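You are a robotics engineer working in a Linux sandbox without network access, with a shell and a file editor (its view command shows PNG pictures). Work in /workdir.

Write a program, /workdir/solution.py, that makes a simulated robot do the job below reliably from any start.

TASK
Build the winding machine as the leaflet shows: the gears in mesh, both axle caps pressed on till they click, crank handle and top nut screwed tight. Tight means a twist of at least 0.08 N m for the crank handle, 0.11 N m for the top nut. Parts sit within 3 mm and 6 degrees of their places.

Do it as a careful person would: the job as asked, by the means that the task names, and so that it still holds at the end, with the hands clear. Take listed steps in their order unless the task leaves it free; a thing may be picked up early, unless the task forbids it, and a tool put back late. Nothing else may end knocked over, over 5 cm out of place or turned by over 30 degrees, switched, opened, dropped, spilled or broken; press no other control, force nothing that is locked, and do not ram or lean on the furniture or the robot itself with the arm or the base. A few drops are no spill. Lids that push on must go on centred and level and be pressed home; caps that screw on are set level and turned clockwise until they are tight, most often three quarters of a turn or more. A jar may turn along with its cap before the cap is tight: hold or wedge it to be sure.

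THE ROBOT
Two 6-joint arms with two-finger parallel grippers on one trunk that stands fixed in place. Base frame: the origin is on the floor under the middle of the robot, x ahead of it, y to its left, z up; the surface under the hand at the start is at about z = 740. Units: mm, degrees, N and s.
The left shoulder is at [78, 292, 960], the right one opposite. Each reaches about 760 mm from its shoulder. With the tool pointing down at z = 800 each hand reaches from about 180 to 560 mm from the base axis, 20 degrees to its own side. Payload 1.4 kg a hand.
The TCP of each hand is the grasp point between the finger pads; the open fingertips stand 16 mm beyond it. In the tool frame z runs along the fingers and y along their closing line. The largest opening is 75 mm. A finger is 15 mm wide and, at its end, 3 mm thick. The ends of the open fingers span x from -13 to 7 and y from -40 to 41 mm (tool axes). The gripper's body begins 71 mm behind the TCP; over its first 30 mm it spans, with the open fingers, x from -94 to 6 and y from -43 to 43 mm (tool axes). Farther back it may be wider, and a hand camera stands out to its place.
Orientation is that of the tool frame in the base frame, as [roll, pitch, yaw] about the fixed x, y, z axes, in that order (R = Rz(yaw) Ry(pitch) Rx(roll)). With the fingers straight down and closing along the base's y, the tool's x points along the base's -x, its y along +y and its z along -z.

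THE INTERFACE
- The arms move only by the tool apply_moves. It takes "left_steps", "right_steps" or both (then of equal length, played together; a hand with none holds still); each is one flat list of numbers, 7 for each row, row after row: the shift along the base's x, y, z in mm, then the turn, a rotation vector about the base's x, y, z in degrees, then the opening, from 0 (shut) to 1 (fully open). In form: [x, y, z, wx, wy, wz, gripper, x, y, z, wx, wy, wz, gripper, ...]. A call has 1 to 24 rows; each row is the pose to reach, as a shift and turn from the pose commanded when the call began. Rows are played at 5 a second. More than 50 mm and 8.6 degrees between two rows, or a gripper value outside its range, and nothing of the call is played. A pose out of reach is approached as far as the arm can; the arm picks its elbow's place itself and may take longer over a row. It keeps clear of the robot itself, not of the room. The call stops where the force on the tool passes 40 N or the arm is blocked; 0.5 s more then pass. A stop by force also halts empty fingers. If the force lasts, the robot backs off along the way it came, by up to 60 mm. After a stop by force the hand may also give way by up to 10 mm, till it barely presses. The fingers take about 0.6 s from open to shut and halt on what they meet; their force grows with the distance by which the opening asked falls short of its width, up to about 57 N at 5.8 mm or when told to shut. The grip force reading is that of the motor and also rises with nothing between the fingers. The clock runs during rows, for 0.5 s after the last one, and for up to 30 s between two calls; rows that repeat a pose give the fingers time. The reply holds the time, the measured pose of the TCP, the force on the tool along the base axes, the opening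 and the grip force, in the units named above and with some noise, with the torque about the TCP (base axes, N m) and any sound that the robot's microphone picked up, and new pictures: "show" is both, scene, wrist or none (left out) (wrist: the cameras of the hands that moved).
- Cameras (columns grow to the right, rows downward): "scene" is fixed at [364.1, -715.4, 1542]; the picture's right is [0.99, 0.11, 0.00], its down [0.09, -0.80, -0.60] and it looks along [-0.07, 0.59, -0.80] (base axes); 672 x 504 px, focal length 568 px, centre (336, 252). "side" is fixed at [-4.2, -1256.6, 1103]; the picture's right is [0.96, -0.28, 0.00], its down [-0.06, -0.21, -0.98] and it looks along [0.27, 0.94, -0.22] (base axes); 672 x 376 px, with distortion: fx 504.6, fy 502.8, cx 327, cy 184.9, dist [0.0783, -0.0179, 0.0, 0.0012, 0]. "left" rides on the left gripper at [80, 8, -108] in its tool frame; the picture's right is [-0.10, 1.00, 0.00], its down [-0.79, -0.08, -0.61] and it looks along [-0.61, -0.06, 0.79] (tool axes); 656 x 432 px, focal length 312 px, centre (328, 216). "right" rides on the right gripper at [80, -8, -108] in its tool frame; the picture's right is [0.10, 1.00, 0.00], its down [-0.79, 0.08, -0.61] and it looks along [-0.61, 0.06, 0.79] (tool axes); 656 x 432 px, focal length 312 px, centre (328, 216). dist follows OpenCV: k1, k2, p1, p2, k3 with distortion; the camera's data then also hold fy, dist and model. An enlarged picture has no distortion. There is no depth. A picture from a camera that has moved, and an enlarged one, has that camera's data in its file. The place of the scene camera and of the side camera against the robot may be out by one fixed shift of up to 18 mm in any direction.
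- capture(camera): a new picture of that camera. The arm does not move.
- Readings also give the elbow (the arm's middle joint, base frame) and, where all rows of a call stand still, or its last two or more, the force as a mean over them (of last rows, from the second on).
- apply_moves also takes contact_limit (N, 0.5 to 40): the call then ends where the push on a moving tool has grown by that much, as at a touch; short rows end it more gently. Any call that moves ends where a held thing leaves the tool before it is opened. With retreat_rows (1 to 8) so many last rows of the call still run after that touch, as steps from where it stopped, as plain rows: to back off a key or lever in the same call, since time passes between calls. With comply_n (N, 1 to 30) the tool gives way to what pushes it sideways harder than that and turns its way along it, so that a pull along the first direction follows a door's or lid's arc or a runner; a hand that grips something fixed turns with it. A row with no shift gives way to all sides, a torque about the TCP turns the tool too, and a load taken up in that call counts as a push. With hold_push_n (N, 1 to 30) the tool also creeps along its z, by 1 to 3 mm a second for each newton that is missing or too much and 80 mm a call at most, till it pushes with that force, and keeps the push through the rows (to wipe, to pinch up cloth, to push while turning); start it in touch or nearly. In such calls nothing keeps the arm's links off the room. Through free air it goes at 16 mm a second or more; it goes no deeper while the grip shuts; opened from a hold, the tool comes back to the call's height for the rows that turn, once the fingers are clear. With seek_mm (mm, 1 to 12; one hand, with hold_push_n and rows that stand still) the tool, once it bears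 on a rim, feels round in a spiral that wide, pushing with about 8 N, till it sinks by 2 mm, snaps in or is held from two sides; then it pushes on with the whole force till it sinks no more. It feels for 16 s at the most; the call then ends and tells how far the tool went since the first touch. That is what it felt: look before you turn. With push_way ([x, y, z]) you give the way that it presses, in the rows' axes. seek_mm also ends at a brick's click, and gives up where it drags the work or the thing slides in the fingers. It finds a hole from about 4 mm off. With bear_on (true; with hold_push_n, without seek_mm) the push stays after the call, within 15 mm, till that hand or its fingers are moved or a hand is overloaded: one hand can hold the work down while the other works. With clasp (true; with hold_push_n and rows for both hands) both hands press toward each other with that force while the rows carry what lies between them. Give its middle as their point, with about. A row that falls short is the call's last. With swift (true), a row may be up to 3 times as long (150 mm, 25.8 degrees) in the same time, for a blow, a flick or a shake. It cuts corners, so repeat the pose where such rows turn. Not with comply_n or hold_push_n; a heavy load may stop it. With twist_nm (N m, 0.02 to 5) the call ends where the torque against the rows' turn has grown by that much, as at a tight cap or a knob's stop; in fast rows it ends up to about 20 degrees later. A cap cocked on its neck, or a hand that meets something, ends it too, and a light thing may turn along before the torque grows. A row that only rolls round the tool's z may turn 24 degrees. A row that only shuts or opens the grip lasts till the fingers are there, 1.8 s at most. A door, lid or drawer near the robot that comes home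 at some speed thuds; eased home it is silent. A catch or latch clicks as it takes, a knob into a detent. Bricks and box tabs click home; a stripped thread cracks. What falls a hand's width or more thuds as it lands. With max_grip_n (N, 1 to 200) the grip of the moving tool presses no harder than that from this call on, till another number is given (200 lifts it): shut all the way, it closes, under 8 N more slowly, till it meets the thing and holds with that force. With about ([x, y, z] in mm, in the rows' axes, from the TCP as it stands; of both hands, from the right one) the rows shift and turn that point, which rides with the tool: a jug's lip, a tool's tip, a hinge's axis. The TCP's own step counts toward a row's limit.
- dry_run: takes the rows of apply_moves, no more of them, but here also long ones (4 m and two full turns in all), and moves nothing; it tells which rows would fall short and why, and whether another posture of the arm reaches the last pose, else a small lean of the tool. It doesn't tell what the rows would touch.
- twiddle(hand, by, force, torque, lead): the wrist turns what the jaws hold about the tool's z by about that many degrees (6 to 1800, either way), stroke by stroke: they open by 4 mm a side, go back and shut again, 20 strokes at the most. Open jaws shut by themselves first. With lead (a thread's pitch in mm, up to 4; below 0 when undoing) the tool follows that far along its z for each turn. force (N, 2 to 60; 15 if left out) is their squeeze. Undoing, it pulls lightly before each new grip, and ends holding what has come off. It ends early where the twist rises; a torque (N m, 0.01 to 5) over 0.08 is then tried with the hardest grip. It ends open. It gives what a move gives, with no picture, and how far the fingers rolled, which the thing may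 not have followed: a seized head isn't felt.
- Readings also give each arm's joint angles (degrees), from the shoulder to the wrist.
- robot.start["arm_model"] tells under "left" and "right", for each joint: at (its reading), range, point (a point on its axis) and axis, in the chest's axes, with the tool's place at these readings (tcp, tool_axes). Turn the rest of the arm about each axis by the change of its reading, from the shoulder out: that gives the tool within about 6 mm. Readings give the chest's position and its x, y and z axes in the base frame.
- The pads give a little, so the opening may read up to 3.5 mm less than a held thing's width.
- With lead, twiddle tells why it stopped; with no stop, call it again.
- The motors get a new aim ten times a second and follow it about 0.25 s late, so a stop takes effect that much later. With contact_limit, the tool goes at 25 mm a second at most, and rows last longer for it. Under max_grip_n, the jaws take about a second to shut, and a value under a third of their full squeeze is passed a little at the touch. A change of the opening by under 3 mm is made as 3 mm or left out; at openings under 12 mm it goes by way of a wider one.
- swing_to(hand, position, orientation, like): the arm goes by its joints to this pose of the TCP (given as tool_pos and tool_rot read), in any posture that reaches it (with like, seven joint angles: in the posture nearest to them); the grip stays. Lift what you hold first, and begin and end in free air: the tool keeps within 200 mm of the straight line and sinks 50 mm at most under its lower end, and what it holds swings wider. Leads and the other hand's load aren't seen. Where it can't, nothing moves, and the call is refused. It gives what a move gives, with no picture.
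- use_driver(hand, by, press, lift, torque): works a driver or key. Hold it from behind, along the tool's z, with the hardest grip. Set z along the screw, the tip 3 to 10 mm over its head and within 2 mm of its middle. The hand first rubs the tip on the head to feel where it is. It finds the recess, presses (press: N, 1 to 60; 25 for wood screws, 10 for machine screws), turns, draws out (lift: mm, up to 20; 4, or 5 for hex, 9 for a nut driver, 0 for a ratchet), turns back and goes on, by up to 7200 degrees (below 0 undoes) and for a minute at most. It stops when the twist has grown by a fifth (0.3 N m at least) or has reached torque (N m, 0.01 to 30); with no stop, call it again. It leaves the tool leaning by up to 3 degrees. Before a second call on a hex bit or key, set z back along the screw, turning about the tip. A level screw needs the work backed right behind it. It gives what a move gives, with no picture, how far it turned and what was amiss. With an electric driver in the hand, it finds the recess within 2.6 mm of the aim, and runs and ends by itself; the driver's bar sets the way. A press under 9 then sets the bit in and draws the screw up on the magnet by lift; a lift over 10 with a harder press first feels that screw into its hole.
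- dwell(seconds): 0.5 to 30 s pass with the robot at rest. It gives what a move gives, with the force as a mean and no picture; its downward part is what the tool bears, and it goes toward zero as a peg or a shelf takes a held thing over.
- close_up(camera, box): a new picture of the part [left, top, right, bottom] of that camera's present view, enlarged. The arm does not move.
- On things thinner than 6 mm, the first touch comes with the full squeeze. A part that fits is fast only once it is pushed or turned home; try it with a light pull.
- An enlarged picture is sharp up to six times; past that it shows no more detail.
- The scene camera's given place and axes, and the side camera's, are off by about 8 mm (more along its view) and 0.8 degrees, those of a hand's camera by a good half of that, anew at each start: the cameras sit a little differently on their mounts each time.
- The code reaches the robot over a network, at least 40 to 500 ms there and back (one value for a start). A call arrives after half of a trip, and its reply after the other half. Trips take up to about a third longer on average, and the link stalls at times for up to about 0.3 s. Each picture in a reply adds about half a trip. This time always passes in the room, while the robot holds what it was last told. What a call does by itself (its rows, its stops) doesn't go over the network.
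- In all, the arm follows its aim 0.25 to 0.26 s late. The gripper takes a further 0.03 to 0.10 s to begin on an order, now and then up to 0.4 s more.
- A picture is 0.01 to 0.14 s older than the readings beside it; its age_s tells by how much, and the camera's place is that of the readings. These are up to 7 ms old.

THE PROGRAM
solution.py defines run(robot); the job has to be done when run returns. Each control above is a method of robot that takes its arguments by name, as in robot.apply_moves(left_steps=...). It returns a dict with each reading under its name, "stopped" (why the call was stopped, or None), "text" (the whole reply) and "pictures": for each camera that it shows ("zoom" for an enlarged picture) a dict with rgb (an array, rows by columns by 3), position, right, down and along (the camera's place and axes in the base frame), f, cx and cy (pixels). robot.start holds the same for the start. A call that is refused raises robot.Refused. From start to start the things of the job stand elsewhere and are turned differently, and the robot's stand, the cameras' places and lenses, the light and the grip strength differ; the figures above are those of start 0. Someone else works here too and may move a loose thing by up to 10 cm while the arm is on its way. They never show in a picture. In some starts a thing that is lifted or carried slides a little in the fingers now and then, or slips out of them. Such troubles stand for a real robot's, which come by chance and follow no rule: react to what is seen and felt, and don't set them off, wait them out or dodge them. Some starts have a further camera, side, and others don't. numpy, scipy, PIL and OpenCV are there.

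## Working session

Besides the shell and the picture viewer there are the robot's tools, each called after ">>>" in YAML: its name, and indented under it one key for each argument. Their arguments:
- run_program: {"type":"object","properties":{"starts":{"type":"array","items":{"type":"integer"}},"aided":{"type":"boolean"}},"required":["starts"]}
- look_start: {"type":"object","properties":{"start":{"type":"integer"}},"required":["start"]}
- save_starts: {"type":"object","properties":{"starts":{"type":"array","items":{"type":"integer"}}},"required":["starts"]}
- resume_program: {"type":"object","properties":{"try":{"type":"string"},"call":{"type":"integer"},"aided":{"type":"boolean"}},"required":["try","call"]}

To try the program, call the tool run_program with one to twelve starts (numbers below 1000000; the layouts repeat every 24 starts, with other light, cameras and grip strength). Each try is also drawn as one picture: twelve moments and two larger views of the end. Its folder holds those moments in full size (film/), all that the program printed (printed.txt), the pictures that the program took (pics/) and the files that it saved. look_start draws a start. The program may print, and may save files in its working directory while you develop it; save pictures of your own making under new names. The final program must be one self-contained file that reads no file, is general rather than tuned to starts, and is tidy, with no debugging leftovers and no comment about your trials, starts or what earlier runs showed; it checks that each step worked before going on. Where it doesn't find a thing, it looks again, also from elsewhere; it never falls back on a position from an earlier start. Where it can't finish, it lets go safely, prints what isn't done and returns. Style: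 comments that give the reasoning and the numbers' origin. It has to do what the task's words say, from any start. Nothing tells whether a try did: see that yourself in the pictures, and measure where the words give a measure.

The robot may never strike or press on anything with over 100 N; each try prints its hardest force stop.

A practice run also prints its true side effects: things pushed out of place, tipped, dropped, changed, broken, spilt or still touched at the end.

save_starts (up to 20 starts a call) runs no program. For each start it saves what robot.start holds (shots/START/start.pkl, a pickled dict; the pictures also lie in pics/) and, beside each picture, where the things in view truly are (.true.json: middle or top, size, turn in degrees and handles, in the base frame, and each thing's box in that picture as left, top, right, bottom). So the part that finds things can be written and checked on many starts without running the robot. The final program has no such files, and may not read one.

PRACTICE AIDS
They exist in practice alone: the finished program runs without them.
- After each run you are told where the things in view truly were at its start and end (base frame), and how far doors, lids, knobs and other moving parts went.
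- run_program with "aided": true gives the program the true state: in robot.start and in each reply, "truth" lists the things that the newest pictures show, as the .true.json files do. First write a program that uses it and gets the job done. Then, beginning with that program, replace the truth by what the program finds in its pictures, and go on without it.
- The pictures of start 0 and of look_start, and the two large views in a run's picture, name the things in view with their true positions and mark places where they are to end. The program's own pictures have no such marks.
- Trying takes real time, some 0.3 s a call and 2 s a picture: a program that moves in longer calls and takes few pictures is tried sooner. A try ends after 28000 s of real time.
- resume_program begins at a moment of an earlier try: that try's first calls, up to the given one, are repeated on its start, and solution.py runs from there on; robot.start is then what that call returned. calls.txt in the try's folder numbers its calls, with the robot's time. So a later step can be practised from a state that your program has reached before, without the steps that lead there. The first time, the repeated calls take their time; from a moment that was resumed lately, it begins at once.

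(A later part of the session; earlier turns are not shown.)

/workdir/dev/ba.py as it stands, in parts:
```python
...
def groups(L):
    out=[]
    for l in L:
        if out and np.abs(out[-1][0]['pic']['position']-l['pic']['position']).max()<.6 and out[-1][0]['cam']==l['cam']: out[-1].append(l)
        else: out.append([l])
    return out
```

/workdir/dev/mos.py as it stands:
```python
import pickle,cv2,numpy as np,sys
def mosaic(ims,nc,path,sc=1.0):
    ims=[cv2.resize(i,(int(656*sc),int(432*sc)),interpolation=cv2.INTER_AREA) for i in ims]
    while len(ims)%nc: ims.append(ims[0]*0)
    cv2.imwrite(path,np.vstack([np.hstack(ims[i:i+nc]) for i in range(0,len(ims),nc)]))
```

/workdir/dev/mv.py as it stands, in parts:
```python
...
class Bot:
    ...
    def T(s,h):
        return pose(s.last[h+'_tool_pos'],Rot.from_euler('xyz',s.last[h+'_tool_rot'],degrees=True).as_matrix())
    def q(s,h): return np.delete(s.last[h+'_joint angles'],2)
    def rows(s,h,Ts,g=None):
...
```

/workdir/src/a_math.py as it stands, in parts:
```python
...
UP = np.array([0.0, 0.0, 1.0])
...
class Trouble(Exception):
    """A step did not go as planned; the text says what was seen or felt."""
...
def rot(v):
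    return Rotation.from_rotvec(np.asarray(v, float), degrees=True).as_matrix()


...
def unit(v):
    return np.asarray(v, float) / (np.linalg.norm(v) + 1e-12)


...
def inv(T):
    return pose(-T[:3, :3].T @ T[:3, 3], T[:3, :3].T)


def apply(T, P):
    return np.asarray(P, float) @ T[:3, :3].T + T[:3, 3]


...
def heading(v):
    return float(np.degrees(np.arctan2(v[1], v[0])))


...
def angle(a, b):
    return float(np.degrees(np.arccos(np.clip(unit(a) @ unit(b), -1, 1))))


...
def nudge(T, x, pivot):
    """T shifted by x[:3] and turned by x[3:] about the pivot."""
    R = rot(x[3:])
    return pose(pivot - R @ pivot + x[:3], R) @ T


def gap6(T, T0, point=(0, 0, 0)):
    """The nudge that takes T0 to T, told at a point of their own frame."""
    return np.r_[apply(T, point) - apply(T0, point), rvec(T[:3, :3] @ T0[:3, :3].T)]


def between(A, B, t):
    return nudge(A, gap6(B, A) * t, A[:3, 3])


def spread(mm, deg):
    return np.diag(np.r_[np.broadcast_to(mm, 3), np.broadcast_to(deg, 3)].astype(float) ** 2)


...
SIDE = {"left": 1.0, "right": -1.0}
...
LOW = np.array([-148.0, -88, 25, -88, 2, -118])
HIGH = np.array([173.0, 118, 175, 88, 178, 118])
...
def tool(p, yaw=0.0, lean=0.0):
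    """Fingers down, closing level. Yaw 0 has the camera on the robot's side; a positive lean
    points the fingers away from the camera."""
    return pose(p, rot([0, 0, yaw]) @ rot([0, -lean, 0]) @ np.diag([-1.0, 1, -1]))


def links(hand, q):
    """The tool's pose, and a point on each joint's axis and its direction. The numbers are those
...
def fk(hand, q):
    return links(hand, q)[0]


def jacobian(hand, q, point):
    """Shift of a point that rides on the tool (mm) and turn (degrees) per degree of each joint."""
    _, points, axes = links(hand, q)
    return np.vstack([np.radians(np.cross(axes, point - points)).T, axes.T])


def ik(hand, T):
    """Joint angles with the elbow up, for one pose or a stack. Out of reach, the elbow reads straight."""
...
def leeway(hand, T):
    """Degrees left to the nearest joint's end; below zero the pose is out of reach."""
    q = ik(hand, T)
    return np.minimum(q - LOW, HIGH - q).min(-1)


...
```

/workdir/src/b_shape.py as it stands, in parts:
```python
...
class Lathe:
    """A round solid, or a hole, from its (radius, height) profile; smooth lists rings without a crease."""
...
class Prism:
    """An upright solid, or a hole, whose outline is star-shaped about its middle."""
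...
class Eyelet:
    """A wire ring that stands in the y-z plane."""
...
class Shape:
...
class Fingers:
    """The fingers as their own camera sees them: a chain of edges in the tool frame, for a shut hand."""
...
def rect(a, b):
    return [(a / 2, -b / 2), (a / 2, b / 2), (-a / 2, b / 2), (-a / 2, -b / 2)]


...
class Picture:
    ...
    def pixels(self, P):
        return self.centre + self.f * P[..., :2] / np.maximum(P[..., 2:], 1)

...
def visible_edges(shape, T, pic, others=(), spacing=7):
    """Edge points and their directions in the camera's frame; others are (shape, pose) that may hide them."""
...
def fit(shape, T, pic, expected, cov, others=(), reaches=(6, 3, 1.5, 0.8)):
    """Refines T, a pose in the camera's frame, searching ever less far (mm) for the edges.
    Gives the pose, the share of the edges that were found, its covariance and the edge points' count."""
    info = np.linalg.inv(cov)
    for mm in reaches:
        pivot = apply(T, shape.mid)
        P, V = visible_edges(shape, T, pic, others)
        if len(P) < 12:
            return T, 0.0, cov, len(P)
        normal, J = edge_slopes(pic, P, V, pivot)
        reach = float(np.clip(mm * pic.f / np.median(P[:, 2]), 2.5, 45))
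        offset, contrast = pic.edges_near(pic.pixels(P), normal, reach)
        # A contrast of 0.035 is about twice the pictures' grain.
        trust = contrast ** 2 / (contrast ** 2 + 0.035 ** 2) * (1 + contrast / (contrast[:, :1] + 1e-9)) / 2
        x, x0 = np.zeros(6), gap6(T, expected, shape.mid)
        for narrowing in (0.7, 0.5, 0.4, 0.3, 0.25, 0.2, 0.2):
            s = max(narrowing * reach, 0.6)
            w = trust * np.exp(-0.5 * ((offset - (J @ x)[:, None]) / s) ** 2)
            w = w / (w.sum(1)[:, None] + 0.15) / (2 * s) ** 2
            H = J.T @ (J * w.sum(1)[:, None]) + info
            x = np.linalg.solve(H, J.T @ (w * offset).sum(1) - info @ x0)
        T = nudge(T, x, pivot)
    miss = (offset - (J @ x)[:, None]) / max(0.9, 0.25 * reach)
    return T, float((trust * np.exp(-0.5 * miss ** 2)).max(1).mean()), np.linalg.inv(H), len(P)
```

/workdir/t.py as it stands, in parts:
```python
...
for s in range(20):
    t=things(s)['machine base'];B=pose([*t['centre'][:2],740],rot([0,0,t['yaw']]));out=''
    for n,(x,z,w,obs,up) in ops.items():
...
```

```bash
cd /workdir; cat > src/c_world.py <<'E'
from b_shape import *

# ---------------------------------------------------------------- what is known about arms and things


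class Belief:
    """One Kalman filter over both arms' errors and the poses of all things. The arms' readings are some
    degrees off, so each sighting of a thing that stands still also calibrates the arm that saw it."""

    def __init__(self):
        self.P = np.zeros((0, 0))
        self.members = []

    def enrol(self, member, sigma):
        n, k = len(self.P), len(sigma)
        self.P = np.pad(self.P, (0, k))
        self.P[n:, n:] = np.diag(np.square(sigma))
        self.members.append(member)
        return slice(n, n + k)

    def transform(self, at, rows, noise):
        """Makes the errors at this place a linear mix of all present errors, plus new noise."""
        self.P[at] = rows @ self.P
        self.P[:, at] = self.P @ rows.T
        self.P[at, at] += noise

    def learn(self, J, prior, shift, posterior):
        """Takes in that the quantity J x, known to within prior, was found shifted and known better."""
        gain = self.P @ J.T @ np.linalg.inv(prior)
        self.P -= gain @ (prior - posterior) @ gain.T
        self.P = (self.P + self.P.T) / 2
        step = gain @ shift
        for m in self.members:
            m.correct(step[m.at])


def carried(turn, lever):
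    """How a nudge in axes turned by turn, about a pivot at -lever from a point, moves that point."""
    J = np.kron(np.eye(2), turn)
    J[:3, 3:] = np.radians(np.cross(turn.T, lever)).T
    return J


class Thing:
    """A rigid thing that rests on the table (no parent), on another thing, or in a hand."""

    def __init__(self, belief, name, shape):
        self.belief, self.name, self.shape = belief, name, shape
        self.parent, self.local, self.known = None, pose(), False
        self.at = belief.enrol(self, np.zeros(6))

    @property
    def pose(self):
        return self.local if self.parent is None else self.parent.pose @ self.local

    @property
    def mid(self):
        return apply(self.pose, self.shape.mid)

    def correct(self, step):
        self.local = nudge(self.local, step, apply(self.local, self.shape.mid))

    def slopes(self, point):
        """How all errors in the filter shift a point that rides on this thing, and turn it."""
        if self.parent is None:
            J, frame = np.zeros((6, len(self.belief.P))), np.eye(3)
        else:
            J, frame = self.parent.slopes(point), self.parent.pose[:3, :3]
        J[:, self.at] += carried(frame, point - self.mid)
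        return J

    def put(self, local, cov, parent=None):
        """Starts afresh from this pose in the parent's frame."""
        self.parent, self.local, self.known = parent, local, True
        self.belief.transform(self.at, np.zeros((6, len(self.belief.P))), cov)

    def hand_to(self, parent, cov):
        """From now on it moves with another parent; cov is how far it may shift in the change."""
        T, J = self.pose, self.slopes(self.mid)
        if parent is not None:
            J = np.kron(np.eye(2), parent.pose[:3, :3].T) @ (J - parent.slopes(self.mid))
            T = inv(parent.pose) @ T
        self.parent, self.local = parent, T
        self.belief.transform(self.at, J, cov)

    def loosen(self, cov):
        self.belief.P[self.at, self.at] += cov

    def seen_from(self, camera):
        """Its pose in the camera's frame, that pose's slopes and its covariance. The added floor is what
        edges can't tell: 0.3 % of the distance along the line of sight, a little across it."""
        mid, T = self.mid, inv(camera.pose) @ self.pose
        J = np.kron(np.eye(2), camera.pose[:3, :3].T) @ (self.slopes(mid) - camera.slopes(mid))
        sight = apply(T, self.shape.mid)
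        floor = spread(0.08, 0.08 + 3 / self.shape.radius)
        floor[:3, :3] += np.outer(sight, sight) * DEPTH_DOUBT ** 2
        return T, J, J @ self.belief.P @ J.T + floor


DEPTH_DOUBT = 0.003
E
cat > src/d_arm.py <<'E'
from c_world import *

# ---------------------------------------------------------------- moving one arm

# A joint trails its command by its friction: degrees without load, and more per N m that it bears.
FRICTION = np.array([0.36, 0.55, 0.7, 0.85, 0.85, 0.8])
FRICTION_PER_LOAD = np.array([0, 0.14, 0.1, 0, 0, 0])
# Behind its motor a joint bends (degrees per N m) and has play (degrees to each side).
BENDING = np.array([0, 0.1, 0.2, 1.2, 0.8, 0])
PLAY = np.array([0.2, 0.08, 0.08, 0.08, 0.08, 0.08])
WANDER = np.array([0.06, 0.07, 0.07, 0.09, 0.09, 0.09])  # what this model leaves unexplained, degrees
STIFFNESS = np.radians([80, 80, 80, 10, 10, 10])  # N m per degree between command and joint


def gravity_torques(hand, q):
    """N m on each joint from upper arm, forearm, wrist and hand, taken as 0.5, 0.7, 0.35 and 0.9 kg."""
    T, points, axes = links(hand, q)
    centres = np.array([(points[1] + points[2]) / 2, (points[2] + points[3]) / 2, points[4], apply(T, [-44, 0, -105])])
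    kg = np.array([0.5, 0.7, 0.35, 0.9])
    return np.array([-0.00981 * kg[n:] @ np.cross(centres[n:] - p, UP) @ a
                     for n, p, a in zip((0, 0, 1, 2, 3, 3), points, axes)])


def camera_pose(data):
    u, _, v = np.linalg.svd(np.array([data["right"], data["down"], data["along"]]).T)
    return pose(data["position"], u @ v)


class Arm:
    def __init__(self, robot, hand, belief):
        self.robot, self.hand, self.belief = robot, hand, belief
        # Errors: six joint offsets, bendings, plays and wanders, and the shoulder's place.
        self.errors = np.r_[np.zeros(6), BENDING, PLAY, np.zeros(9)]
        self.at = belief.enrol(self, np.r_[1.0, 1.5, 1.8, 2, 2, 2, 0.4 * BENDING, 0.4 * PLAY, WANDER, 1.5, 1.5, 1.5])
        self.way, self.q, self.sounds = np.zeros(6), None, []
        self.fingers = Thing(belief, "fingers", Fingers())
        self.fingers.put(pose(), spread(0, 0), self)
        self.note(robot.start)
        self.aim, self.opening, self.synced, self.held = fk(hand, self.q), 1.0, False, None
        self.mount = inv(self.reading(robot.start)) @ camera_pose(robot.start["pictures"][hand])
        self.camera = Thing(belief, "camera", Fingers())
        self.camera.put(self.mount, spread(4, 0.5), self)
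        # Per joint: lag = [1, load, direction, direction * |load|] . weights, learnt from each move's end.
        self.lag = np.c_[np.zeros((6, 2)), FRICTION, FRICTION_PER_LOAD]
        self.lag_cov = np.tile(np.diag([0.1, 0.05, 0.15, 0.04]) ** 2, (6, 1, 1))
        self.kick = np.full((6, 2), 1.65)

    # -- where it is

    def reading(self, reply):
        R = Rotation.from_euler("xyz", reply[self.hand + "_tool_rot"], degrees=True).as_matrix()
        return pose(reply[self.hand + "_tool_pos"], R)

    def note(self, reply):
        """Takes the joint angles from a reply, sharpened by the tool's position, which has finer digits."""
        q, T = np.delete(reply[self.hand + "_joint angles"], 2), self.reading(reply)
        J = jacobian(self.hand, q, T[:3, 3]) / np.array([0.1] * 3 + [0.05] * 3)[:, None]
        miss = gap6(T, fk(self.hand, q)) / np.array([0.1] * 3 + [0.05] * 3)
        self.arrive(q + np.linalg.solve(J.T @ J + np.eye(6) / 0.05 ** 2, J.T @ miss))
        self.fingers.shape.gap = self.gap = reply[self.hand + "_finger_gap"]
        self.reply = reply

    def arrive(self, q):
        """The wander of the joints is forgotten over some 25 degrees of travel."""
        moved = np.zeros(6) if self.q is None else q - self.q
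        self.q, self.way = q, np.clip(self.way + moved / PLAY * (np.abs(moved) > 0.05), -1, 1)
        keep = np.exp(-np.linalg.norm(moved) / 25)
        at = slice(self.at.start + 18, self.at.start + 24)
        self.errors[18:24] *= keep
        self.belief.transform(at, keep * np.eye(len(self.belief.P))[at], np.diag((1 - keep ** 2) * WANDER ** 2))
        self.correct(0)

    def error_terms(self, q):
        return np.hstack([np.eye(6), np.diag(gravity_torques(self.hand, q)), np.diag(-self.way), np.eye(6)])

    def true_pose(self, q):
        return pose(self.errors[24:]) @ fk(self.hand, q + self.error_terms(q) @ self.errors[:24])

    def joints_for(self, T):
        q = true = ik(self.hand, pose(-self.errors[24:]) @ T)
        for _ in range(2):
            q = true - self.error_terms(q) @ self.errors[:24]
        return q

    def correct(self, step):
        self.errors = self.errors + step
        self.pose = self.true_pose(self.q)

    def slopes(self, point):
        J, terms = np.zeros((6, len(self.belief.P))), self.error_terms(self.q)
        J[:, self.at] = np.c_[jacobian(self.hand, self.q + terms @ self.errors[:24], point) @ terms, np.eye(6, 3)]
        return J

    # -- commands

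    def send(self, commands, opening=None, **options):
        """Plays joint commands, a row each; steps too long for a row are split."""
        self.opening = self.opening if opening is None else float(np.clip(opening, 0, 1))
        poses = [self.aim]
        for q in commands:
            T, last = fk(self.hand, np.clip(q, LOW - [0, 0, 5, 0, 0, 0], HIGH)), poses[-1]
            step = gap6(T, last)
            n = int(max(np.linalg.norm(step[:3]) / 48, np.linalg.norm(step[3:]) / 8.3)) + 1
            poses += [between(last, T, (i + 1) / n) for i in range(n)]
        for i in range(1, len(poses), 24):
            rows = [float(x) for T in poses[i:i + 24] for x in (*gap6(T, self.aim), self.opening)]
            reply = self.robot.apply_moves(**{self.hand + "_steps": rows}, **options)
            self.aim = poses[i:i + 24][-1]
            self.note(reply)
            self.sounds += [line for line in reply["text"].splitlines() if "sound" in line]
            if reply["stopped"]:
                self.aim, self.synced = fk(self.hand, self.q), False
                raise Trouble(f"the {self.hand} arm was stopped: {reply['stopped']}")

    def sync(self):
        """Rows count from the commanded pose, which only swing_to sets outright. Needs free air."""
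        T = fk(self.hand, np.clip(self.q, LOW + 1, HIGH - 1))
        self.note(self.robot.swing_to(
            hand=self.hand, position=T[:3, 3].tolist(),
            orientation=Rotation.from_matrix(T[:3, :3]).as_euler("xyz", degrees=True).tolist()))
        self.aim, self.synced = T, True

    def lag_terms(self, q, direction):
        load = gravity_torques(self.hand, q)
        return np.c_[np.ones(6), load, direction + 0 * load, direction * np.abs(load)]

    def command(self, q, direction=0.0):
        """The command that holds the joints at q: mid-way in their friction, or just pulling them along."""
        return q + (self.lag_terms(q, direction) * self.lag).sum(1)

    def follow(self, path, free=True, extra=0.0, relax=True):
        """Takes the joints along the path, a row for each point, leading each by its friction."""
        direction, run, commands, last = np.zeros(6), np.zeros(6), [], self.q
        for q in path:
            direction = np.clip(direction + (q - last) / 0.15, -1, 1)
            run = np.where(run * (q - last) < 0, 0, run) + q - last
            commands.append(self.command(q, direction) + extra)
            last = q
        self.send(commands + commands[-1:] + [self.command(last) + extra] * relax)
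        if free and self.synced:
            for j, terms in enumerate(self.lag_terms(last, direction)):
                miss = last[j] - self.q[j]
                if abs(run[j]) > 0.8 and abs(miss) < 1.5:
                    C = self.lag_cov[j] + np.diag([0.02, 0.003, 0.02, 0.003]) ** 2
                    gain = C @ terms / (terms @ C @ terms + 0.16 ** 2)
                    self.lag[j] += gain * miss
                    self.lag_cov[j] = C - np.outer(gain, terms @ C)

    @staticmethod
    def eased(steps):
        """Shares of a way for about this many full steps, with a slow start and a slower end."""
        n = int(np.ceil(1.4 * steps)) + 2
        return np.sin(np.pi / 2 * np.arange(1, n + 1) / n) ** 2

    def travel(self, q, pace=45.0):
        """Straight in joint space; pace is in mm a row."""
        step = gap6(fk(self.hand, q), fk(self.hand, self.q))
        steps = max(np.linalg.norm(step[:3]), 5.5 * np.linalg.norm(step[3:])) / pace
        self.follow([self.q + t * (q - self.q) for t in self.eased(steps)])

    def line(self, T, pace=12.0, about=(0, 0, 0), **how):
        """Takes a point of the tool frame along a straight line."""
        A, B = self.pose @ pose(about), T @ pose(about)
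        step = gap6(B, A)
        steps = max(np.linalg.norm(step[:3]), 3 * np.linalg.norm(step[3:])) / pace
        poses = [between(A, B, t) @ inv(pose(about)) for t in self.eased(steps)]
        self.follow([self.joints_for(P) for P in poses], **how)

    def dipped(self, T, mm, point=(0, 0, 0)):
        """T after the shoulder alone has lowered this point of the tool by mm."""
        q = self.joints_for(T)
        q[1] -= mm / jacobian(self.hand, q, apply(T, point))[2, 1]
        return self.true_pose(q)

    def dip(self, mm, point=(0, 0, 0)):
        """Lowers by the shoulder alone. The other joints stay stuck in their friction, so the aim holds."""
        step = -np.eye(6)[1] * mm / jacobian(self.hand, self.q, apply(self.pose, point))[2, 1]
        self.follow([self.q + t * step for t in self.eased(abs(mm) / 2.5)], free=False)

    def trim(self, T, point=(0, 0, 0), tolerance=0.3, rolling=False):
        """Brings a point of the tool onto the arc along which the shoulder will take it to its place in T.
        A stuck joint jumps 0.4 degrees once it breaks loose, so the light wrist joints are given kicks of
        one row instead: beyond about 1.65 times their friction they move 0.45 degrees per degree more."""
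        joints = [3, 4, 5] if rolling else [3, 4]
        for _ in range(8):
            miss, J = gap6(T, self.pose, point), jacobian(self.hand, self.q, apply(self.pose, point))
            rows = [0, 1, 2, 5] if rolling else [0, 1, 2]
            A = J[np.ix_(rows, joints + [1])]
            want = np.linalg.solve(A.T @ A + 0.02 * np.eye(len(rows)), A.T @ miss[rows])[:-1]
            off = np.abs(want) * np.maximum(np.linalg.norm(J[:3, joints], axis=0), 0.7)
            if np.linalg.norm(off) < tolerance:
                break
            if np.abs(want).max() > 0.8:
                self.follow([self.q + np.eye(6)[joints].T @ want * t for t in (0.5, 0.8, 1)])
                continue
            active = [(j, w) for j, w, o in zip(joints, want, off) if o > 0.55 * tolerance]
            before, rest = self.q, self.command(self.q)
            friction, kick = self.command(self.q, 1.0) - rest, np.zeros(6)
            for j, w in active:
                kick[j] = np.sign(w) * (self.kick[j, int(w > 0)] * friction[j] + 0.85 * abs(w) / 0.45)
            self.send([rest, rest + kick, rest])
            for j, w in active:
                short = 0.85 * abs(w) - np.sign(w) * (self.q[j] - before[j])
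                self.kick[j, int(w > 0)] += np.clip(0.8 * short / friction[j], -0.2, 0.2)

    def grip(self, gap, newtons=200.0):
        self.send([self.command(self.q)] * 3, gap / 75, max_grip_n=newtons)

    def picture(self, box=None):
        if box is None:
            data = self.robot.capture(camera=self.hand)["pictures"][self.hand]
        else:
            data = self.robot.close_up(camera=self.hand, box=[float(x) for x in box])["pictures"]["zoom"]
        self.arrive((self.q + ik(self.hand, camera_pose(data) @ inv(self.mount))) / 2)
        return Picture(data)
E
cat > src/e_parts.py <<'E'
from d_arm import *

# ---------------------------------------------------------------- the kit, measured in enlarged pictures


def teeth(count, root, pitch):
    """A module 3 gear's outline, a tooth on its x axis; root and pitch are half a tooth's width there."""
    r = 1.5 * count
    flank = [(np.sqrt((r - 3.75) ** 2 - root ** 2), root), (r - 1, pitch), (r + 1.2, 1.75), (r + 3, 0.75)]
    tooth = np.array([(x, -y) for x, y in flank] + flank[::-1])
    return np.vstack([tooth @ rot([0, 0, 360 * i / count])[:2, :2].T for i in range(count)])


def hub(radius, foot, top):
    return Lathe([(radius, foot), (radius, top - 1), (radius - 1, top)])


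def bore(top):
    return Lathe([(4.2, 0), (4.2, top)], hole=True, smooth=[0])


DECK = 21.0
TALL_X, IDLER_X, LARGE_X, SOCKET_X = -46.0, -3.5, 75.0, -120.0


def axle(x, shoulder, top):
    return Lathe(np.array([(11, 0), (11, 2), (4, 2), (4, shoulder), (3, shoulder), (3, top - 0.8), (2.2, top)])
                 + [0, DECK], at=(x, 0))


BASE = Shape(Prism(rect(290, 130), 0, DECK), Prism(rect(8.6, 14.6), 0, DECK, (SOCKET_X, 0), True, [1], False),
             axle(TALL_X, 120, 130), axle(IDLER_X, 24, 33), axle(LARGE_X, 24, 33))
BOARD = Shape(Prism(rect(220, 280), 0, 6, posts=False))
LARGE = Shape(Prism(teeth(36, 2.7, 2.4), 0, 10, posts=False), hub(14, 10, 22), bore(22),
              Lathe([(5.5, 9), (5.5, 10.1)], at=(40, 0), smooth=[0]))
IDLER = Shape(Prism(teeth(16, 2.1, 2.3), 0, 10, posts=False), hub(12, 10, 22), bore(22))
SPINDLE = Shape(Prism(teeth(12, 1.9, 2.25), 0, 10, posts=False), hub(13, 10, 41), Prism(rect(17.5, 17.5), 41, 68), bore(68))
PLATE = Shape(Lathe([(45, 0), (45, 6), (19, 6), (19, 16)]), Prism(rect(18.3, 18.3), 0, 16, hole=True, posts=False))
CORE = Shape(Lathe([(19.5, 0), (15.3, 58.5), (13.8, 60)]), bore(60))
CAP = Shape(Lathe([(9, 0), (9, 11), (7.5, 14)], smooth=[1]))
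NUT = Shape(Lathe([(12.7, 0), (12.7, 15.5), (11.7, 17)], smooth=[1]))
HANDLE = Shape(Lathe([(2, 0), (2.8, 1), (2.8, 10), (9, 10), (9.2, 18), (10.2, 30), (10.5, 52), (7.5, 60)], smooth=[1, 4, 5, 6]))
GUIDE = Shape(Prism(rect(8, 14), 0, 15), Prism(rect(14, 14), 15, 88), Eyelet(97.5, 9.7, 1.7))
E
cat > dev/aid.py <<'E'
import sys;sys.path.insert(0,'/workdir/src')
from e_parts import *
import pickle,time
np.set_printoptions(precision=2,suppress=True,linewidth=170)
KIT={'machine base':BASE,'gear board':BOARD,'machine parts board':BOARD,'large gear':LARGE,'idler gear':IDLER,'spindle gear':SPINDLE,'yarn plate':PLATE,'winding core':CORE,'axle cap':CAP,'axle cap2':CAP,'top nut':NUT,'crank handle':HANDLE,'yarn guide':GUIDE}
def truth(r):
    d={}
    for t in r['truth']:
        n=t['name'];n=n+'2' if n in d else n;d[n]=t
    return d
def draw(pic,items,others=()):
    im=pic.rgb[:,:,::-1].copy()
    for i,(sh,T) in enumerate(items):
        P,V=visible_edges(sh,T,pic,[x for j,x in enumerate(items) if j!=i and not isinstance(sh,Fingers)]+list(others),spacing=6)
        for u in pic.pixels(P): cv2.circle(im,tuple(np.rint(u*16).astype(int)),9,[(255,255,0),(255,0,255),(0,255,255),(255,128,0)][i%4],-1,cv2.LINE_AA,4)
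    return im
class Rig:
    def __init__(s,robot):
        s.robot=robot;s.b=Belief();s.arms={h:Arm(robot,h,s.b) for h in SIDE};s.things={n:Thing(s.b,n,sh) for n,sh in KIT.items()};s.log=[];s.n=0
        for n,t in truth(robot.start).items():
            if n in KIT: s.seed(n,t)
    def seed(s,n,t):
        sh=KIT[n];c=np.array(t['centre']);R=rot([0,0,t['yaw']])
        if 'board' in n: c[2]=743
        if n=='machine base': c[2]=740+sh.mid[2]
        s.things[n].put(pose(c-R@sh.mid,R),spread((1,1,.4),(1,1,1) if t['tilt']==0 else (12,12,3)) if sh not in(BASE,BOARD) else spread((1,1,.2),(.05,.05,.6)))
    def zoom(s,arm,things,pad=6):
        C=inv(arm.camera.pose);P=np.vstack([apply(C@t.pose,t.shape.corners) if isinstance(t,Thing) else apply(C,t) for t in things]);P=P[P[:,2]>30]
        u=np.array([328,216])+311.6*P[:,:2]/P[:,2:];m=pad*311.6/P[:,2].mean()
        lo,hi=np.maximum(u.min(0)-m,0),np.minimum(u.max(0)+m,[656,432]);k=np.clip(((hi-lo)/[656,432]).max(),1/6,1)
        half=k*np.array([328,216]);c=np.clip((lo+hi)/2,half,np.array([656,432])-half)
        return arm.picture(np.r_[c-half,c+half].clip(0,[656,432,656,432]) if k<.95 else None)
    def others(s,arm,t):
        C=inv(arm.camera.pose)
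        return [(o.shape,C@o.pose) for o in [arm.fingers,*s.things.values()] if o is not t and o.known and t is not arm.fingers]
    def measure(s,arm,pic,t,tries=0,say=True):
        T0,J,S=t.seen_from(arm.camera);oth=s.others(arm,t)
        sig=np.sqrt(np.linalg.eigvalsh(S[:3,:3]).max())+np.radians(np.sqrt(np.linalg.eigvalsh(S[3:5,3:5]).max()))*t.shape.radius*.5
        reach=[r for r in (8,5,3,1.6,.8,.5) if r<max(3.1,4*sig)];starts=[T0]
        rng=np.random.default_rng(0);L=np.linalg.cholesky(S)
        starts+=[nudge(T0,L@rng.normal(size=6),apply(T0,t.shape.mid)) for _ in range(tries)]
        T,sc,C,n=max((fit(t.shape,T,pic,T0,S,oth,reach) for T in starts),key=lambda r:r[1]*min(1,r[3]/40))
        d=gap6(T,T0,t.shape.mid)
        if sc>.25: s.b.learn(J,S,d,np.linalg.inv(np.linalg.inv(S)+np.linalg.inv(np.linalg.inv(np.linalg.inv(C)-np.linalg.inv(S)+1e-6*np.eye(6))+s.floor(t,T))))
        print(f'  {t.name[-10:]:10s} f{pic.f:.0f} sc {sc:.2f} n {n} d',d,'sig',np.sqrt(np.diag(S)))
        s.log.append(dict(name=t.name,hand=arm.hand,rgb=pic.rgb,f=pic.f,c=pic.centre,T=T,T0=T0,cam=arm.camera.pose,gap=arm.gap,tool=inv(arm.camera.local),q=arm.q,way=arm.way,held=t.parent is arm,W=t.pose,score=sc))
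        return T,sc
    def floor(s,t,T): return spread(.03,.03)
    def look(s,arm,things,tries=0,box=None):
        things=[s.things[t] if isinstance(t,str) else t for t in things]
        pic=s.zoom(arm,box or things) if box!='all' else arm.picture()
        R=[(t.shape,s.measure(arm,pic,t,tries)[0]) for t in things]
        cv2.imwrite(f'd{s.n:03d}.jpg',draw(pic,R,[(arm.fingers.shape,inv(arm.camera.local))]if arm.fingers not in things else []));s.n+=1
        return pic
    def save(s): pickle.dump(s.log,open('log.pkl','wb'))
E
cat > solution.py <<'E'
import sys;sys.path.insert(0,'/workdir/dev')
from aid import *
def run(robot):
    g=Rig(robot);t0=time.time()
    try:
      for h,names in (('right',['large gear','idler gear','spindle gear','axle cap2']),('left',['yarn plate','winding core','yarn guide','top nut'])):
        a=g.arms[h];s=SIDE[h];a.sync();g.look(a,[a.fingers],box='all');g.look(a,[a.fingers],box='all')
        B=g.things['machine base'];bd='gear board' if h=='right' else 'machine parts board'
        def view(c,yaw,lean,dist):
            T=tool([0,0,0],yaw,lean);C=T@a.mount;T[:3,3]=c-C[:3,3]-unit(C[:3,2]-.3*C[:3,1])*dist
            if leeway(h,T)<4: print('skip');return False
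            q=a.joints_for(T);a.travel(q);print('err',a.q-q);return True
        for yaw,lean,d in ((-30*s,0,330),(10*s,15,330),(-70*s,10,330)):
            if view(B.pose[:3,3]+[0,0,40],yaw,lean,d): g.look(a,[B],tries=12 if yaw==-30*s else 2)
        view(g.things[bd].mid,0,5,330);g.look(a,[bd],tries=4)
        for n in names:
            t=g.things[n]
            for yaw,lean,d in ((0,-5,230),(50,20,250),(-45,20,250)):
                if view(t.mid,yaw,lean,d+30*(n=='yarn guide')): g.look(a,[t],tries=3)
            print(n,t.mid,heading(t.pose[:3,0]),angle(t.pose[:3,2],UP))
        T=tool([380,230*s,900],0,10)
        for k in range(6):
            T=tool([380+20*k,230*s+15*(k%2),900],10*k,10+3*k);a.line(a.dipped(T,-6));e0=gap6(T,a.dipped(a.pose,a.pose[2,3]-T[2,3]))
            c=robot_time=a.reply['time_s'];a.trim(T);e1=gap6(T,a.dipped(a.pose,a.pose[2,3]-T[2,3]));c=a.reply['time_s']-c;a.dip(a.pose[2,3]-T[2,3]);print('trim',e0[:2],e1[:2],gap6(T,a.pose),round(c,1))
        print(a.errors,a.lag,a.kick,gap6(a.camera.local,a.mount),time.time()-t0)
        a.travel(a.joints_for(tool([300,330*s,950],0,0)))
    finally: g.save()
E
```

```text
(no output)
```

>>> run_program:
  starts: [11]
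  aided: true

```text
start 11: the program ran to its end; ended at 233 s after 129 calls; force stops 0; side effects: none; picture: runs/014_start11/film.png
truly, at the start (base frame, mm): machine base middle [377.0, -55.0, 816.0], turned -161.0 degrees; large gear middle [488.0, -333.0, 757.0], turned -89.0 degrees; idler gear middle [363.0, -347.0, 757.0], turned -139.0 degrees; spindle gear middle [339.0, -462.0, 780.0], turned -27.0 degrees; yarn plate middle [406.0, 157.0, 754.0], turned 130.0 degrees; winding core middle [297.0, 255.0, 776.0], turned 97.0 degrees; yarn guide middle [467.0, 279.0, 801.0], turned -19.0 degrees; axle cap middle [259.0, -359.0, 747.0], turned 17.0 degrees; axle cap middle [552.0, -422.0, 753.0], turned -130.0 degrees; crank handle middle [284.0, -322.0, 755.0], turned -95.0 degrees; top nut middle [386.0, 289.0, 754.0], turned 152.0 degrees; machine parts board middle [391.0, 242.0, 751.0], turned -109.0 degrees; gear board middle [424.0, -370.0, 749.0], turned -89.0 degrees; machine leaflet middle [699.0, -49.0, 873.0], turned -90.0 degrees
truly, at the end (base frame, mm): machine base middle [377.0, -55.0, 816.0], turned -161.0 degrees; large gear middle [488.0, -333.0, 757.0], turned -89.0 degrees; idler gear middle [363.0, -347.0, 757.0], turned -139.0 degrees; spindle gear middle [339.0, -462.0, 780.0], turned -27.0 degrees; yarn plate middle [406.0, 157.0, 754.0], turned 130.0 degrees; winding core middle [297.0, 255.0, 776.0], turned 97.0 degrees; yarn guide middle [467.0, 279.0, 801.0], turned -19.0 degrees; axle cap middle [259.0, -359.0, 747.0], turned 17.0 degrees; axle cap middle [552.0, -422.0, 753.0], turned -130.0 degrees; crank handle middle [284.0, -322.0, 755.0], turned -95.0 degrees; top nut middle [386.0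, 289.0, 754.0], turned 152.0 degrees; gear board middle [424.0, -370.0, 749.0], turned -89.0 degrees; machine parts board middle [391.0, 242.0, 751.0], turned -109.0 degrees
truly, parts that move: light switch rocker turns from -7 (shut) to 7 (open) degrees: 7 at the start, 7 to 7 on the way, 7 at the end
6 sc 0.59 n 313 d [-0.17 -1.97 -0.8  -0.12  0.04  0.07] sig [1.18 1.33 1.31 0.34 0.37 0.35]
yarn plate [406.08 156.62 752.69] 129.19802677891957 0.3700100029499011
err [ 0.33 -0.05  0.35 -0.22  0.18  0.32]
  nding core f1494 sc 0.62 n 342 d [-0.74  1.14 -0.77 -0.3  -0.37 -0.25] sig [1.29 1.59 1.24 1.04 1.03 1.03]
err [-0.28  0.15 -0.18 -0.05 -0.21 -0.14]
  nding core f1309 sc 0.54 n 293 d [-0.97  0.1  -0.75 -0.65 -0.03  0.26] sig [1.11 0.93 1.13 0.3  0.89 0.64]
err [ 0.09 -0.21  0.02 -0.04  0.18  0.13]
  nding core f1312 sc 0.53 n 293 d [ 1.4   0.06 -1.24 -0.84  0.15  0.01] sig [1.02 1.01 1.07 0.29 0.88 0.63]
winding core [297.36 254.62 775.98] 96.91611580486286 0.7072426298003234
skip
err [ 0.06  0.15 -0.05  0.17 -0.06 -0.08]
  yarn guide f1221 sc 0.58 n 226 d [-1.11 -3.43 -0.36  0.7  -0.16  0.26] sig [1.54 1.19 1.42 1.02 1.03 1.03]
err [-0.03 -0.11  0.06  0.02  0.05 -0.09]
  yarn guide f1258 sc 0.42 n 240 d [ 1.69 -2.25 -1.87  0.51  0.39  0.27] sig [1.2  1.08 1.19 0.29 0.33 0.35]
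yarn guide [466.77 278.51 800.36] -19.06008008568826 0.2619290575475604
err [-0.04  0.12 -0.25  0.16  0.01 -0.13]
  top nut    f1870 sc 0.74 n 115 d [-0.36 -2.15  2.87  2.7  -0.39 -0.27] sig [1.31 1.37 1.16 1.06 1.05 1.06]
err [ 0.06  0.15 -0.32  0.34  0.08 -0.09]
  top nut    f1870 sc 0.66 n 112 d [ 0.83 -1.13  1.   -0.11 -0.44 -0.84] sig [1.06 0.93 1.05 0.57 0.95 0.76]
err [ 0.02 -0.13  0.25 -0.29  0.   -0.01]
  top nut    f1870 sc 0.67 n 114 d [-1.06  0.18  1.74  0.19  0.31  0.75] sig [1.03 0.91 1.   0.45 0.93 0.69]
top nut [386.03 288.48 753.2 ] 152.02672735182225 1.4195260995645747
trim [ 0.15 -0.25] [-0.28  0.  ] [-0.36 -0.07  0.42  0.12  0.21 -0.27] 2.4
trim [-0.13  1.91] [-0.15 -0.19] [-0.47 -0.37 -0.58 -0.76  0.07  0.32] 2.3
trim [ 0.31 -2.2 ] [-0.09  0.16] [-0.75  0.04 -0.73  0.75  0.08 -0.09] 2.4
trim [-0.62  2.23] [-0.17  0.1 ] [ 0.09  0.01 -0.11 -0.44 -0.09  0.05] 2.3
trim [ 1.05 -1.46] [-0.18  0.16] [-0.64  0.41 -2.22  0.92  0.34 -0.23] 5.9
trim [0.39 1.78] [0.11 0.24] [-0.03  0.34 -2.   -0.34  0.47  0.17] 1.2
[-0.33 -1.65  0.12 -2.63 -1.93 -1.37  0.    0.21  0.25  0.95  0.54  0.    0.13  0.02  0.11  0.12  0.06  0.1  -0.   -0.   -0.   -0.    0.    0.   -4.41  2.29  1.73] [[-0.03  0.    0.62  0.  ]
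 [ 0.01 -0.03  0.48  0.14]
 [-0.04 -0.03  0.77  0.11]
 [ 0.01 -0.02  0.87  0.  ]
 [ 0.03 -0.01  0.85  0.01]
 [-0.01 -0.    0.94  0.  ]] [[1.65 1.65]
 [1.65 1.65]
 [1.65 1.65]
 [1.4  1.37]
 [1.11 1.5 ]
 [1.65 1.65]] [ 1.31 -2.02 -2.03 -0.27  0.37 -0.24] 127.24700927734375
```

```bash
cd /workdir; cat runs/014_start11/printed.txt | cut -c1-170 | head -90; python3 -c "
import sys,glob,cv2;sys.path.insert(0,'dev')
from mos import *
f=sorted(glob.glob('runs/014_start11/d*.jpg'));print(len(f))
mosaic([cv2.imread(x) for x in f[:6]],2,'v/a.png')"
```

```text
  fingers    f312 sc 0.88 n 94 d [ 4.81  1.74 -3.06 -0.15  0.14  0.28] sig [4.17 4.17 4.02 0.52 0.52 0.52]
  fingers    f312 sc 0.88 n 94 d [ 0.04 -0.   -0.04 -0.02 -0.07  0.04] sig [0.21 0.2  0.66 0.32 0.4  0.24]
err [ 0.13  0.42 -0.63  0.31 -0.02  0.35]
  chine base f570 sc 0.79 n 528 d [ 7.34  1.81  6.5  -1.7  -0.35  0.65] sig [13.66 20.27 10.69  3.12  2.15  2.22]
err [-0.15  0.23  0.24  0.19 -0.38 -0.24]
  chine base f531 sc 0.76 n 542 d [ 1.76  0.61 -2.87  0.01  0.1  -0.36] sig [1.58 1.75 1.39 0.3  0.27 0.31]
err [ 0.15 -0.09  0.54 -0.19  0.04  0.2 ]
  chine base f582 sc 0.75 n 596 d [ 1.19  0.41 -1.13  0.09  0.2  -0.09] sig [1.51 1.44 1.33 0.29 0.26 0.27]
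err [ 0.2  -0.15  0.22 -0.23  0.22  0.22]
  gear board f566 sc 0.88 n 133 d [-6.38 -4.79 -3.04  0.27 -0.39  0.18] sig [1.9  1.86 1.69 0.22 0.52 0.56]
err [ 0.06 -0.42  0.03 -0.03 -0.16  0.02]
  large gear f739 sc 0.86 n 465 d [-3.43 -5.25  0.86  0.11 -0.32  0.18] sig [1.61 1.73 1.47 1.03 1.04 1.05]
err [-0.04 -0.03  0.18 -0.07  0.45  0.22]
  large gear f922 sc 0.80 n 640 d [ 0.66 -1.15 -1.83  0.22  0.07  0.23] sig [1.35 1.05 1.2  0.31 0.3  0.32]
err [-0.27  0.23 -0.07  0.05 -0.17 -0.24]
  large gear f900 sc 0.79 n 643 d [-1.01 -0.14 -0.41  0.23 -0.04  0.08] sig [1.04 1.15 1.07 0.28 0.23 0.28]
large gear [ 486.48 -334.62  756.8 ] -89.07645138723565 0.12453470323164628
err [-0.09  0.26 -0.17  0.08  0.02  0.04]
  idler gear f1399 sc 0.79 n 615 d [-1.35 -0.86 -0.72 -0.24 -0.69  0.24] sig [1.36 1.51 1.22 1.03 1.04 1.05]
err [ 0.02 -0.08 -0.05  0.1   0.11 -0.03]
  idler gear f1674 sc 0.75 n 619 d [-0.57  0.94 -2.07 -0.02  0.1   0.32] sig [1.18 0.89 1.08 0.33 0.32 0.34]
err [ 0.01 -0.04 -0.12  0.13  0.07 -0.01]
  idler gear f1668 sc 0.77 n 621 d [-0.78  0.6  -1.    0.26 -0.22  0.08] sig [0.96 1.1  1.05 0.31 0.28 0.3 ]
idler gear [ 361.98 -348.    757.34] -139.480727922825 0.1903472747206486
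err [ 0.01  0.29 -0.39  0.03 -0.2   0.2 ]
  indle gear f1476 sc 0.53 n 620 d [-1.91 -2.11 -2.42 -0.32 -0.66  0.27] sig [1.39 1.39 1.16 1.03 1.04 1.04]
err [-0.02  0.05 -0.19  0.08  0.11 -0.16]
  indle gear f1235 sc 0.58 n 505 d [-0.79 -0.41 -1.18 -0.44  0.15  0.31] sig [1.14 0.76 1.09 0.28 0.28 0.3 ]
err [-0.24  0.11 -0.13  0.08 -0.11 -0.2 ]
  indle gear f1227 sc 0.60 n 506 d [-0.11  0.25 -0.89 -0.52 -0.38 -0.4 ] sig [0.81 1.19 1.12 0.29 0.25 0.26]
spindle gear [ 337.61 -463.57  780.06] -27.415637529524634 0.4922611357886311
skip
err [-0.02 -0.32  0.41 -0.02  0.06 -0.2 ]
  axle cap2  f1868 sc 0.86 n 81 d [-0.04 -2.42 -1.36  0.37 -0.23 -0.18] sig [1.49 1.28 1.5  1.07 1.08 1.08]
err [ 0.04  0.12  0.29 -0.31  0.03 -0.04]
  axle cap2  f1870 sc 0.79 n 81 d [ 0.9  -1.45 -0.76  0.2   0.08 -0.03] sig [1.11 1.27 1.07 0.6  0.98 0.82]
axle cap2 [ 551.61 -422.47  752.72] -130.0001211370312 0.34432755947837607
trim [-0.86  0.59] [0.11 0.13] [-0.48  0.13 -1.28 -0.23  0.42 -0.2 ] 5.9
trim [2.37 1.33] [ 0.11 -0.25] [ 0.33 -0.22 -0.63 -0.3   0.4  -0.04] 1.2
trim [ 1.55 -1.54] [ 0.12 -0.22] [-0.62 -0.15 -1.83  0.5   0.38 -0.27] 2.3
trim [1.42 2.65] [ 0.04 -0.01] [-0.06 -0.07 -0.45 -0.58  0.32  0.  ] 4.8
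trim [-0.42 -1.6 ] [0.1  0.02] [ 0.05 -0.06 -0.92  0.89  0.11 -0.02] 7.2
trim [0.75 1.03] [-0.19  0.13] [-0.34  0.02 -2.11 -0.28  0.46 -0.02] 7.1
[ 0.05 -0.03 -0.67  2.68 -0.02 -0.65  0.    0.03  0.17  0.56  0.6   0.    0.13  0.07  0.09  0.08  0.07  0.07 -0.   -0.   -0.   -0.    0.   -0.    9.63  0.62 -1.73] [[ 0.0
 [-0.08 -0.03  0.45  0.17]
 [-0.02 -0.02  0.57  0.08]
 [-0.05  0.01  0.86  0.01]
 [ 0.   -0.01  1.09  0.01]
 [ 0.03  0.    1.03 -0.  ]] [[1.65 1.65]
 [1.65 1.65]
 [1.65 1.65]
 [1.6  1.49]
 [1.58 1.21]
 [1.65 1.65]] [-1.89 -4.44  3.51  0.29  0.33 -0.18] 67.53514003753662
  fingers    f312 sc 0.94 n 92 d [1.24 0.46 2.58 0.01 0.01 0.05] sig [4.17 4.17 4.02 0.52 0.52 0.52]
  fingers    f312 sc 0.94 n 92 d [ 0.01 -0.    0.03 -0.   -0.02  0.  ] sig [0.2  0.21 0.68 0.33 0.41 0.25]
skip
err [-0.11  0.21  0.05  0.18 -0.19 -0.22]
  chine base f544 sc 0.32 n 464 d [17.85  6.39 -1.44 -1.65  2.64  1.61] sig [17.67 18.52 11.1   2.29  2.37  2.86]
err [ 0.15  0.36 -0.05  0.15 -0.15  0.17]
  chine base f619 sc 0.76 n 654 d [-0.99 -5.49 10.75  0.29 -1.89 -1.13] sig [2.09 1.96 1.49 0.44 0.33 0.35]
err [ 0.11 -0.42  0.5  -0.3   0.24 -0.06]
  arts board f553 sc 0.89 n 131 d [-6.08 -8.78  4.23  0.47 -0.89  0.5 ] sig [1.67 2.32 1.62 0.25 0.48 0.51]
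err [-0.24  0.09  0.31 -0.37 -0.06 -0.07]
  yarn plate f927 sc 0.66 n 278 d [ 0.99 -2.09  4.91  0.47  0.45  0.96] sig [1.55 1.62 1.44 1.04 1.04 1.03]
err [-0.06 -0.03  0.03  0.08 -0.17  0.08]
  yarn plate f1190 sc 0.54 n 338 d [-1.63 -4.47  0.49  1.42 -0.51 -0.45] sig [1.28 0.98 1.14 0.38 0.48 0.43]
err [-0.03  0.1  -0.26  0.24 -0.06  0.  ]
  yarn plate f1176 sc 0.59 n 313 d [-0.17 -1.97 -0.8  -0.12  0.04  0.07] sig [1.18 1.33 1.31 0.34 0.37 0.35]
yarn plate [406.08 156.62 752.69] 129.19802677891957 0.3700100029499011
err [ 0.33 -0.05  0.35 -0.22  0.18  0.32]
  nding core f1494 sc 0.62 n 342 d [-0.74  1.14 -0.77 -0.3  -0.37 -0.25] sig [1.29 1.59 1.24 1.04 1.03 1.03]
err [-0.28  0.15 -0.18 -0.05 -0.21 -0.14]
  nding core f1309 sc 0.54 n 293 d [-0.97  0.1  -0.75 -0.65 -0.03  0.26] sig [1.11 0.93 1.13 0.3  0.89 0.64]
err [ 0.09 -0.21  0.02 -0.04  0.18  0.13]
  nding core f1312 sc 0.53 n 293 d [ 1.4   0.06 -1.24 -0.84  0.15  0.01] sig [1.02 1.01 1.07 0.29 0.88 0.63]
winding core [297.36 254.62 775.98] 96.91611580486286 0.7072426298003234
skip
err [ 0.06  0.15 -0.05  0.17 -0.06 -0.08]
  yarn guide f1221 sc 0.58 n 226 d [-1.11 -3.43 -0.36  0.7  -0.16  0.26] sig [1.54 1.19 1.42 1.02 1.03 1.03]
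err [-0.03 -0.11  0.06  0.02  0.05 -0.09]
  yarn guide f1258 sc 0.42 n 240 d [ 1.69 -2.25 -1.87  0.51  0.39  0.27] sig [1.2  1.08 1.19 0.29 0.33 0.35]
yarn guide [466.77 278.51 800.36] -19.06008008568826 0.2619290575475604
err [-0.04  0.12 -0.25  0.16  0.01 -0.13]
  top nut    f1870 sc 0.74 n 115 d [-0.36 -2.15  2.87  2.7  -0.39 -0.27] sig [1.31 1.37 1.16 1.06 1.05 1.06]
err [ 0.06  0.15 -0.32  0.34  0.08 -0.09]
  top nut    f1870 sc 0.66 n 112 d [ 0.83 -1.13  1.   -0.11 -0.44 -0.84] sig [1.06 0.93 1.05 0.57 0.95 0.76]
err [ 0.02 -0.13  0.25 -0.29  0.   -0.01]
  top nut    f1870 sc 0.67 n 114 d [-1.06  0.18  1.74  0.19  0.31  0.75] sig [1.03 0.91 1.   0.45 0.93 0.69]
top nut [386.03 288.48 753.2 ] 152.02672735182225 1.4195260995645747
33
```

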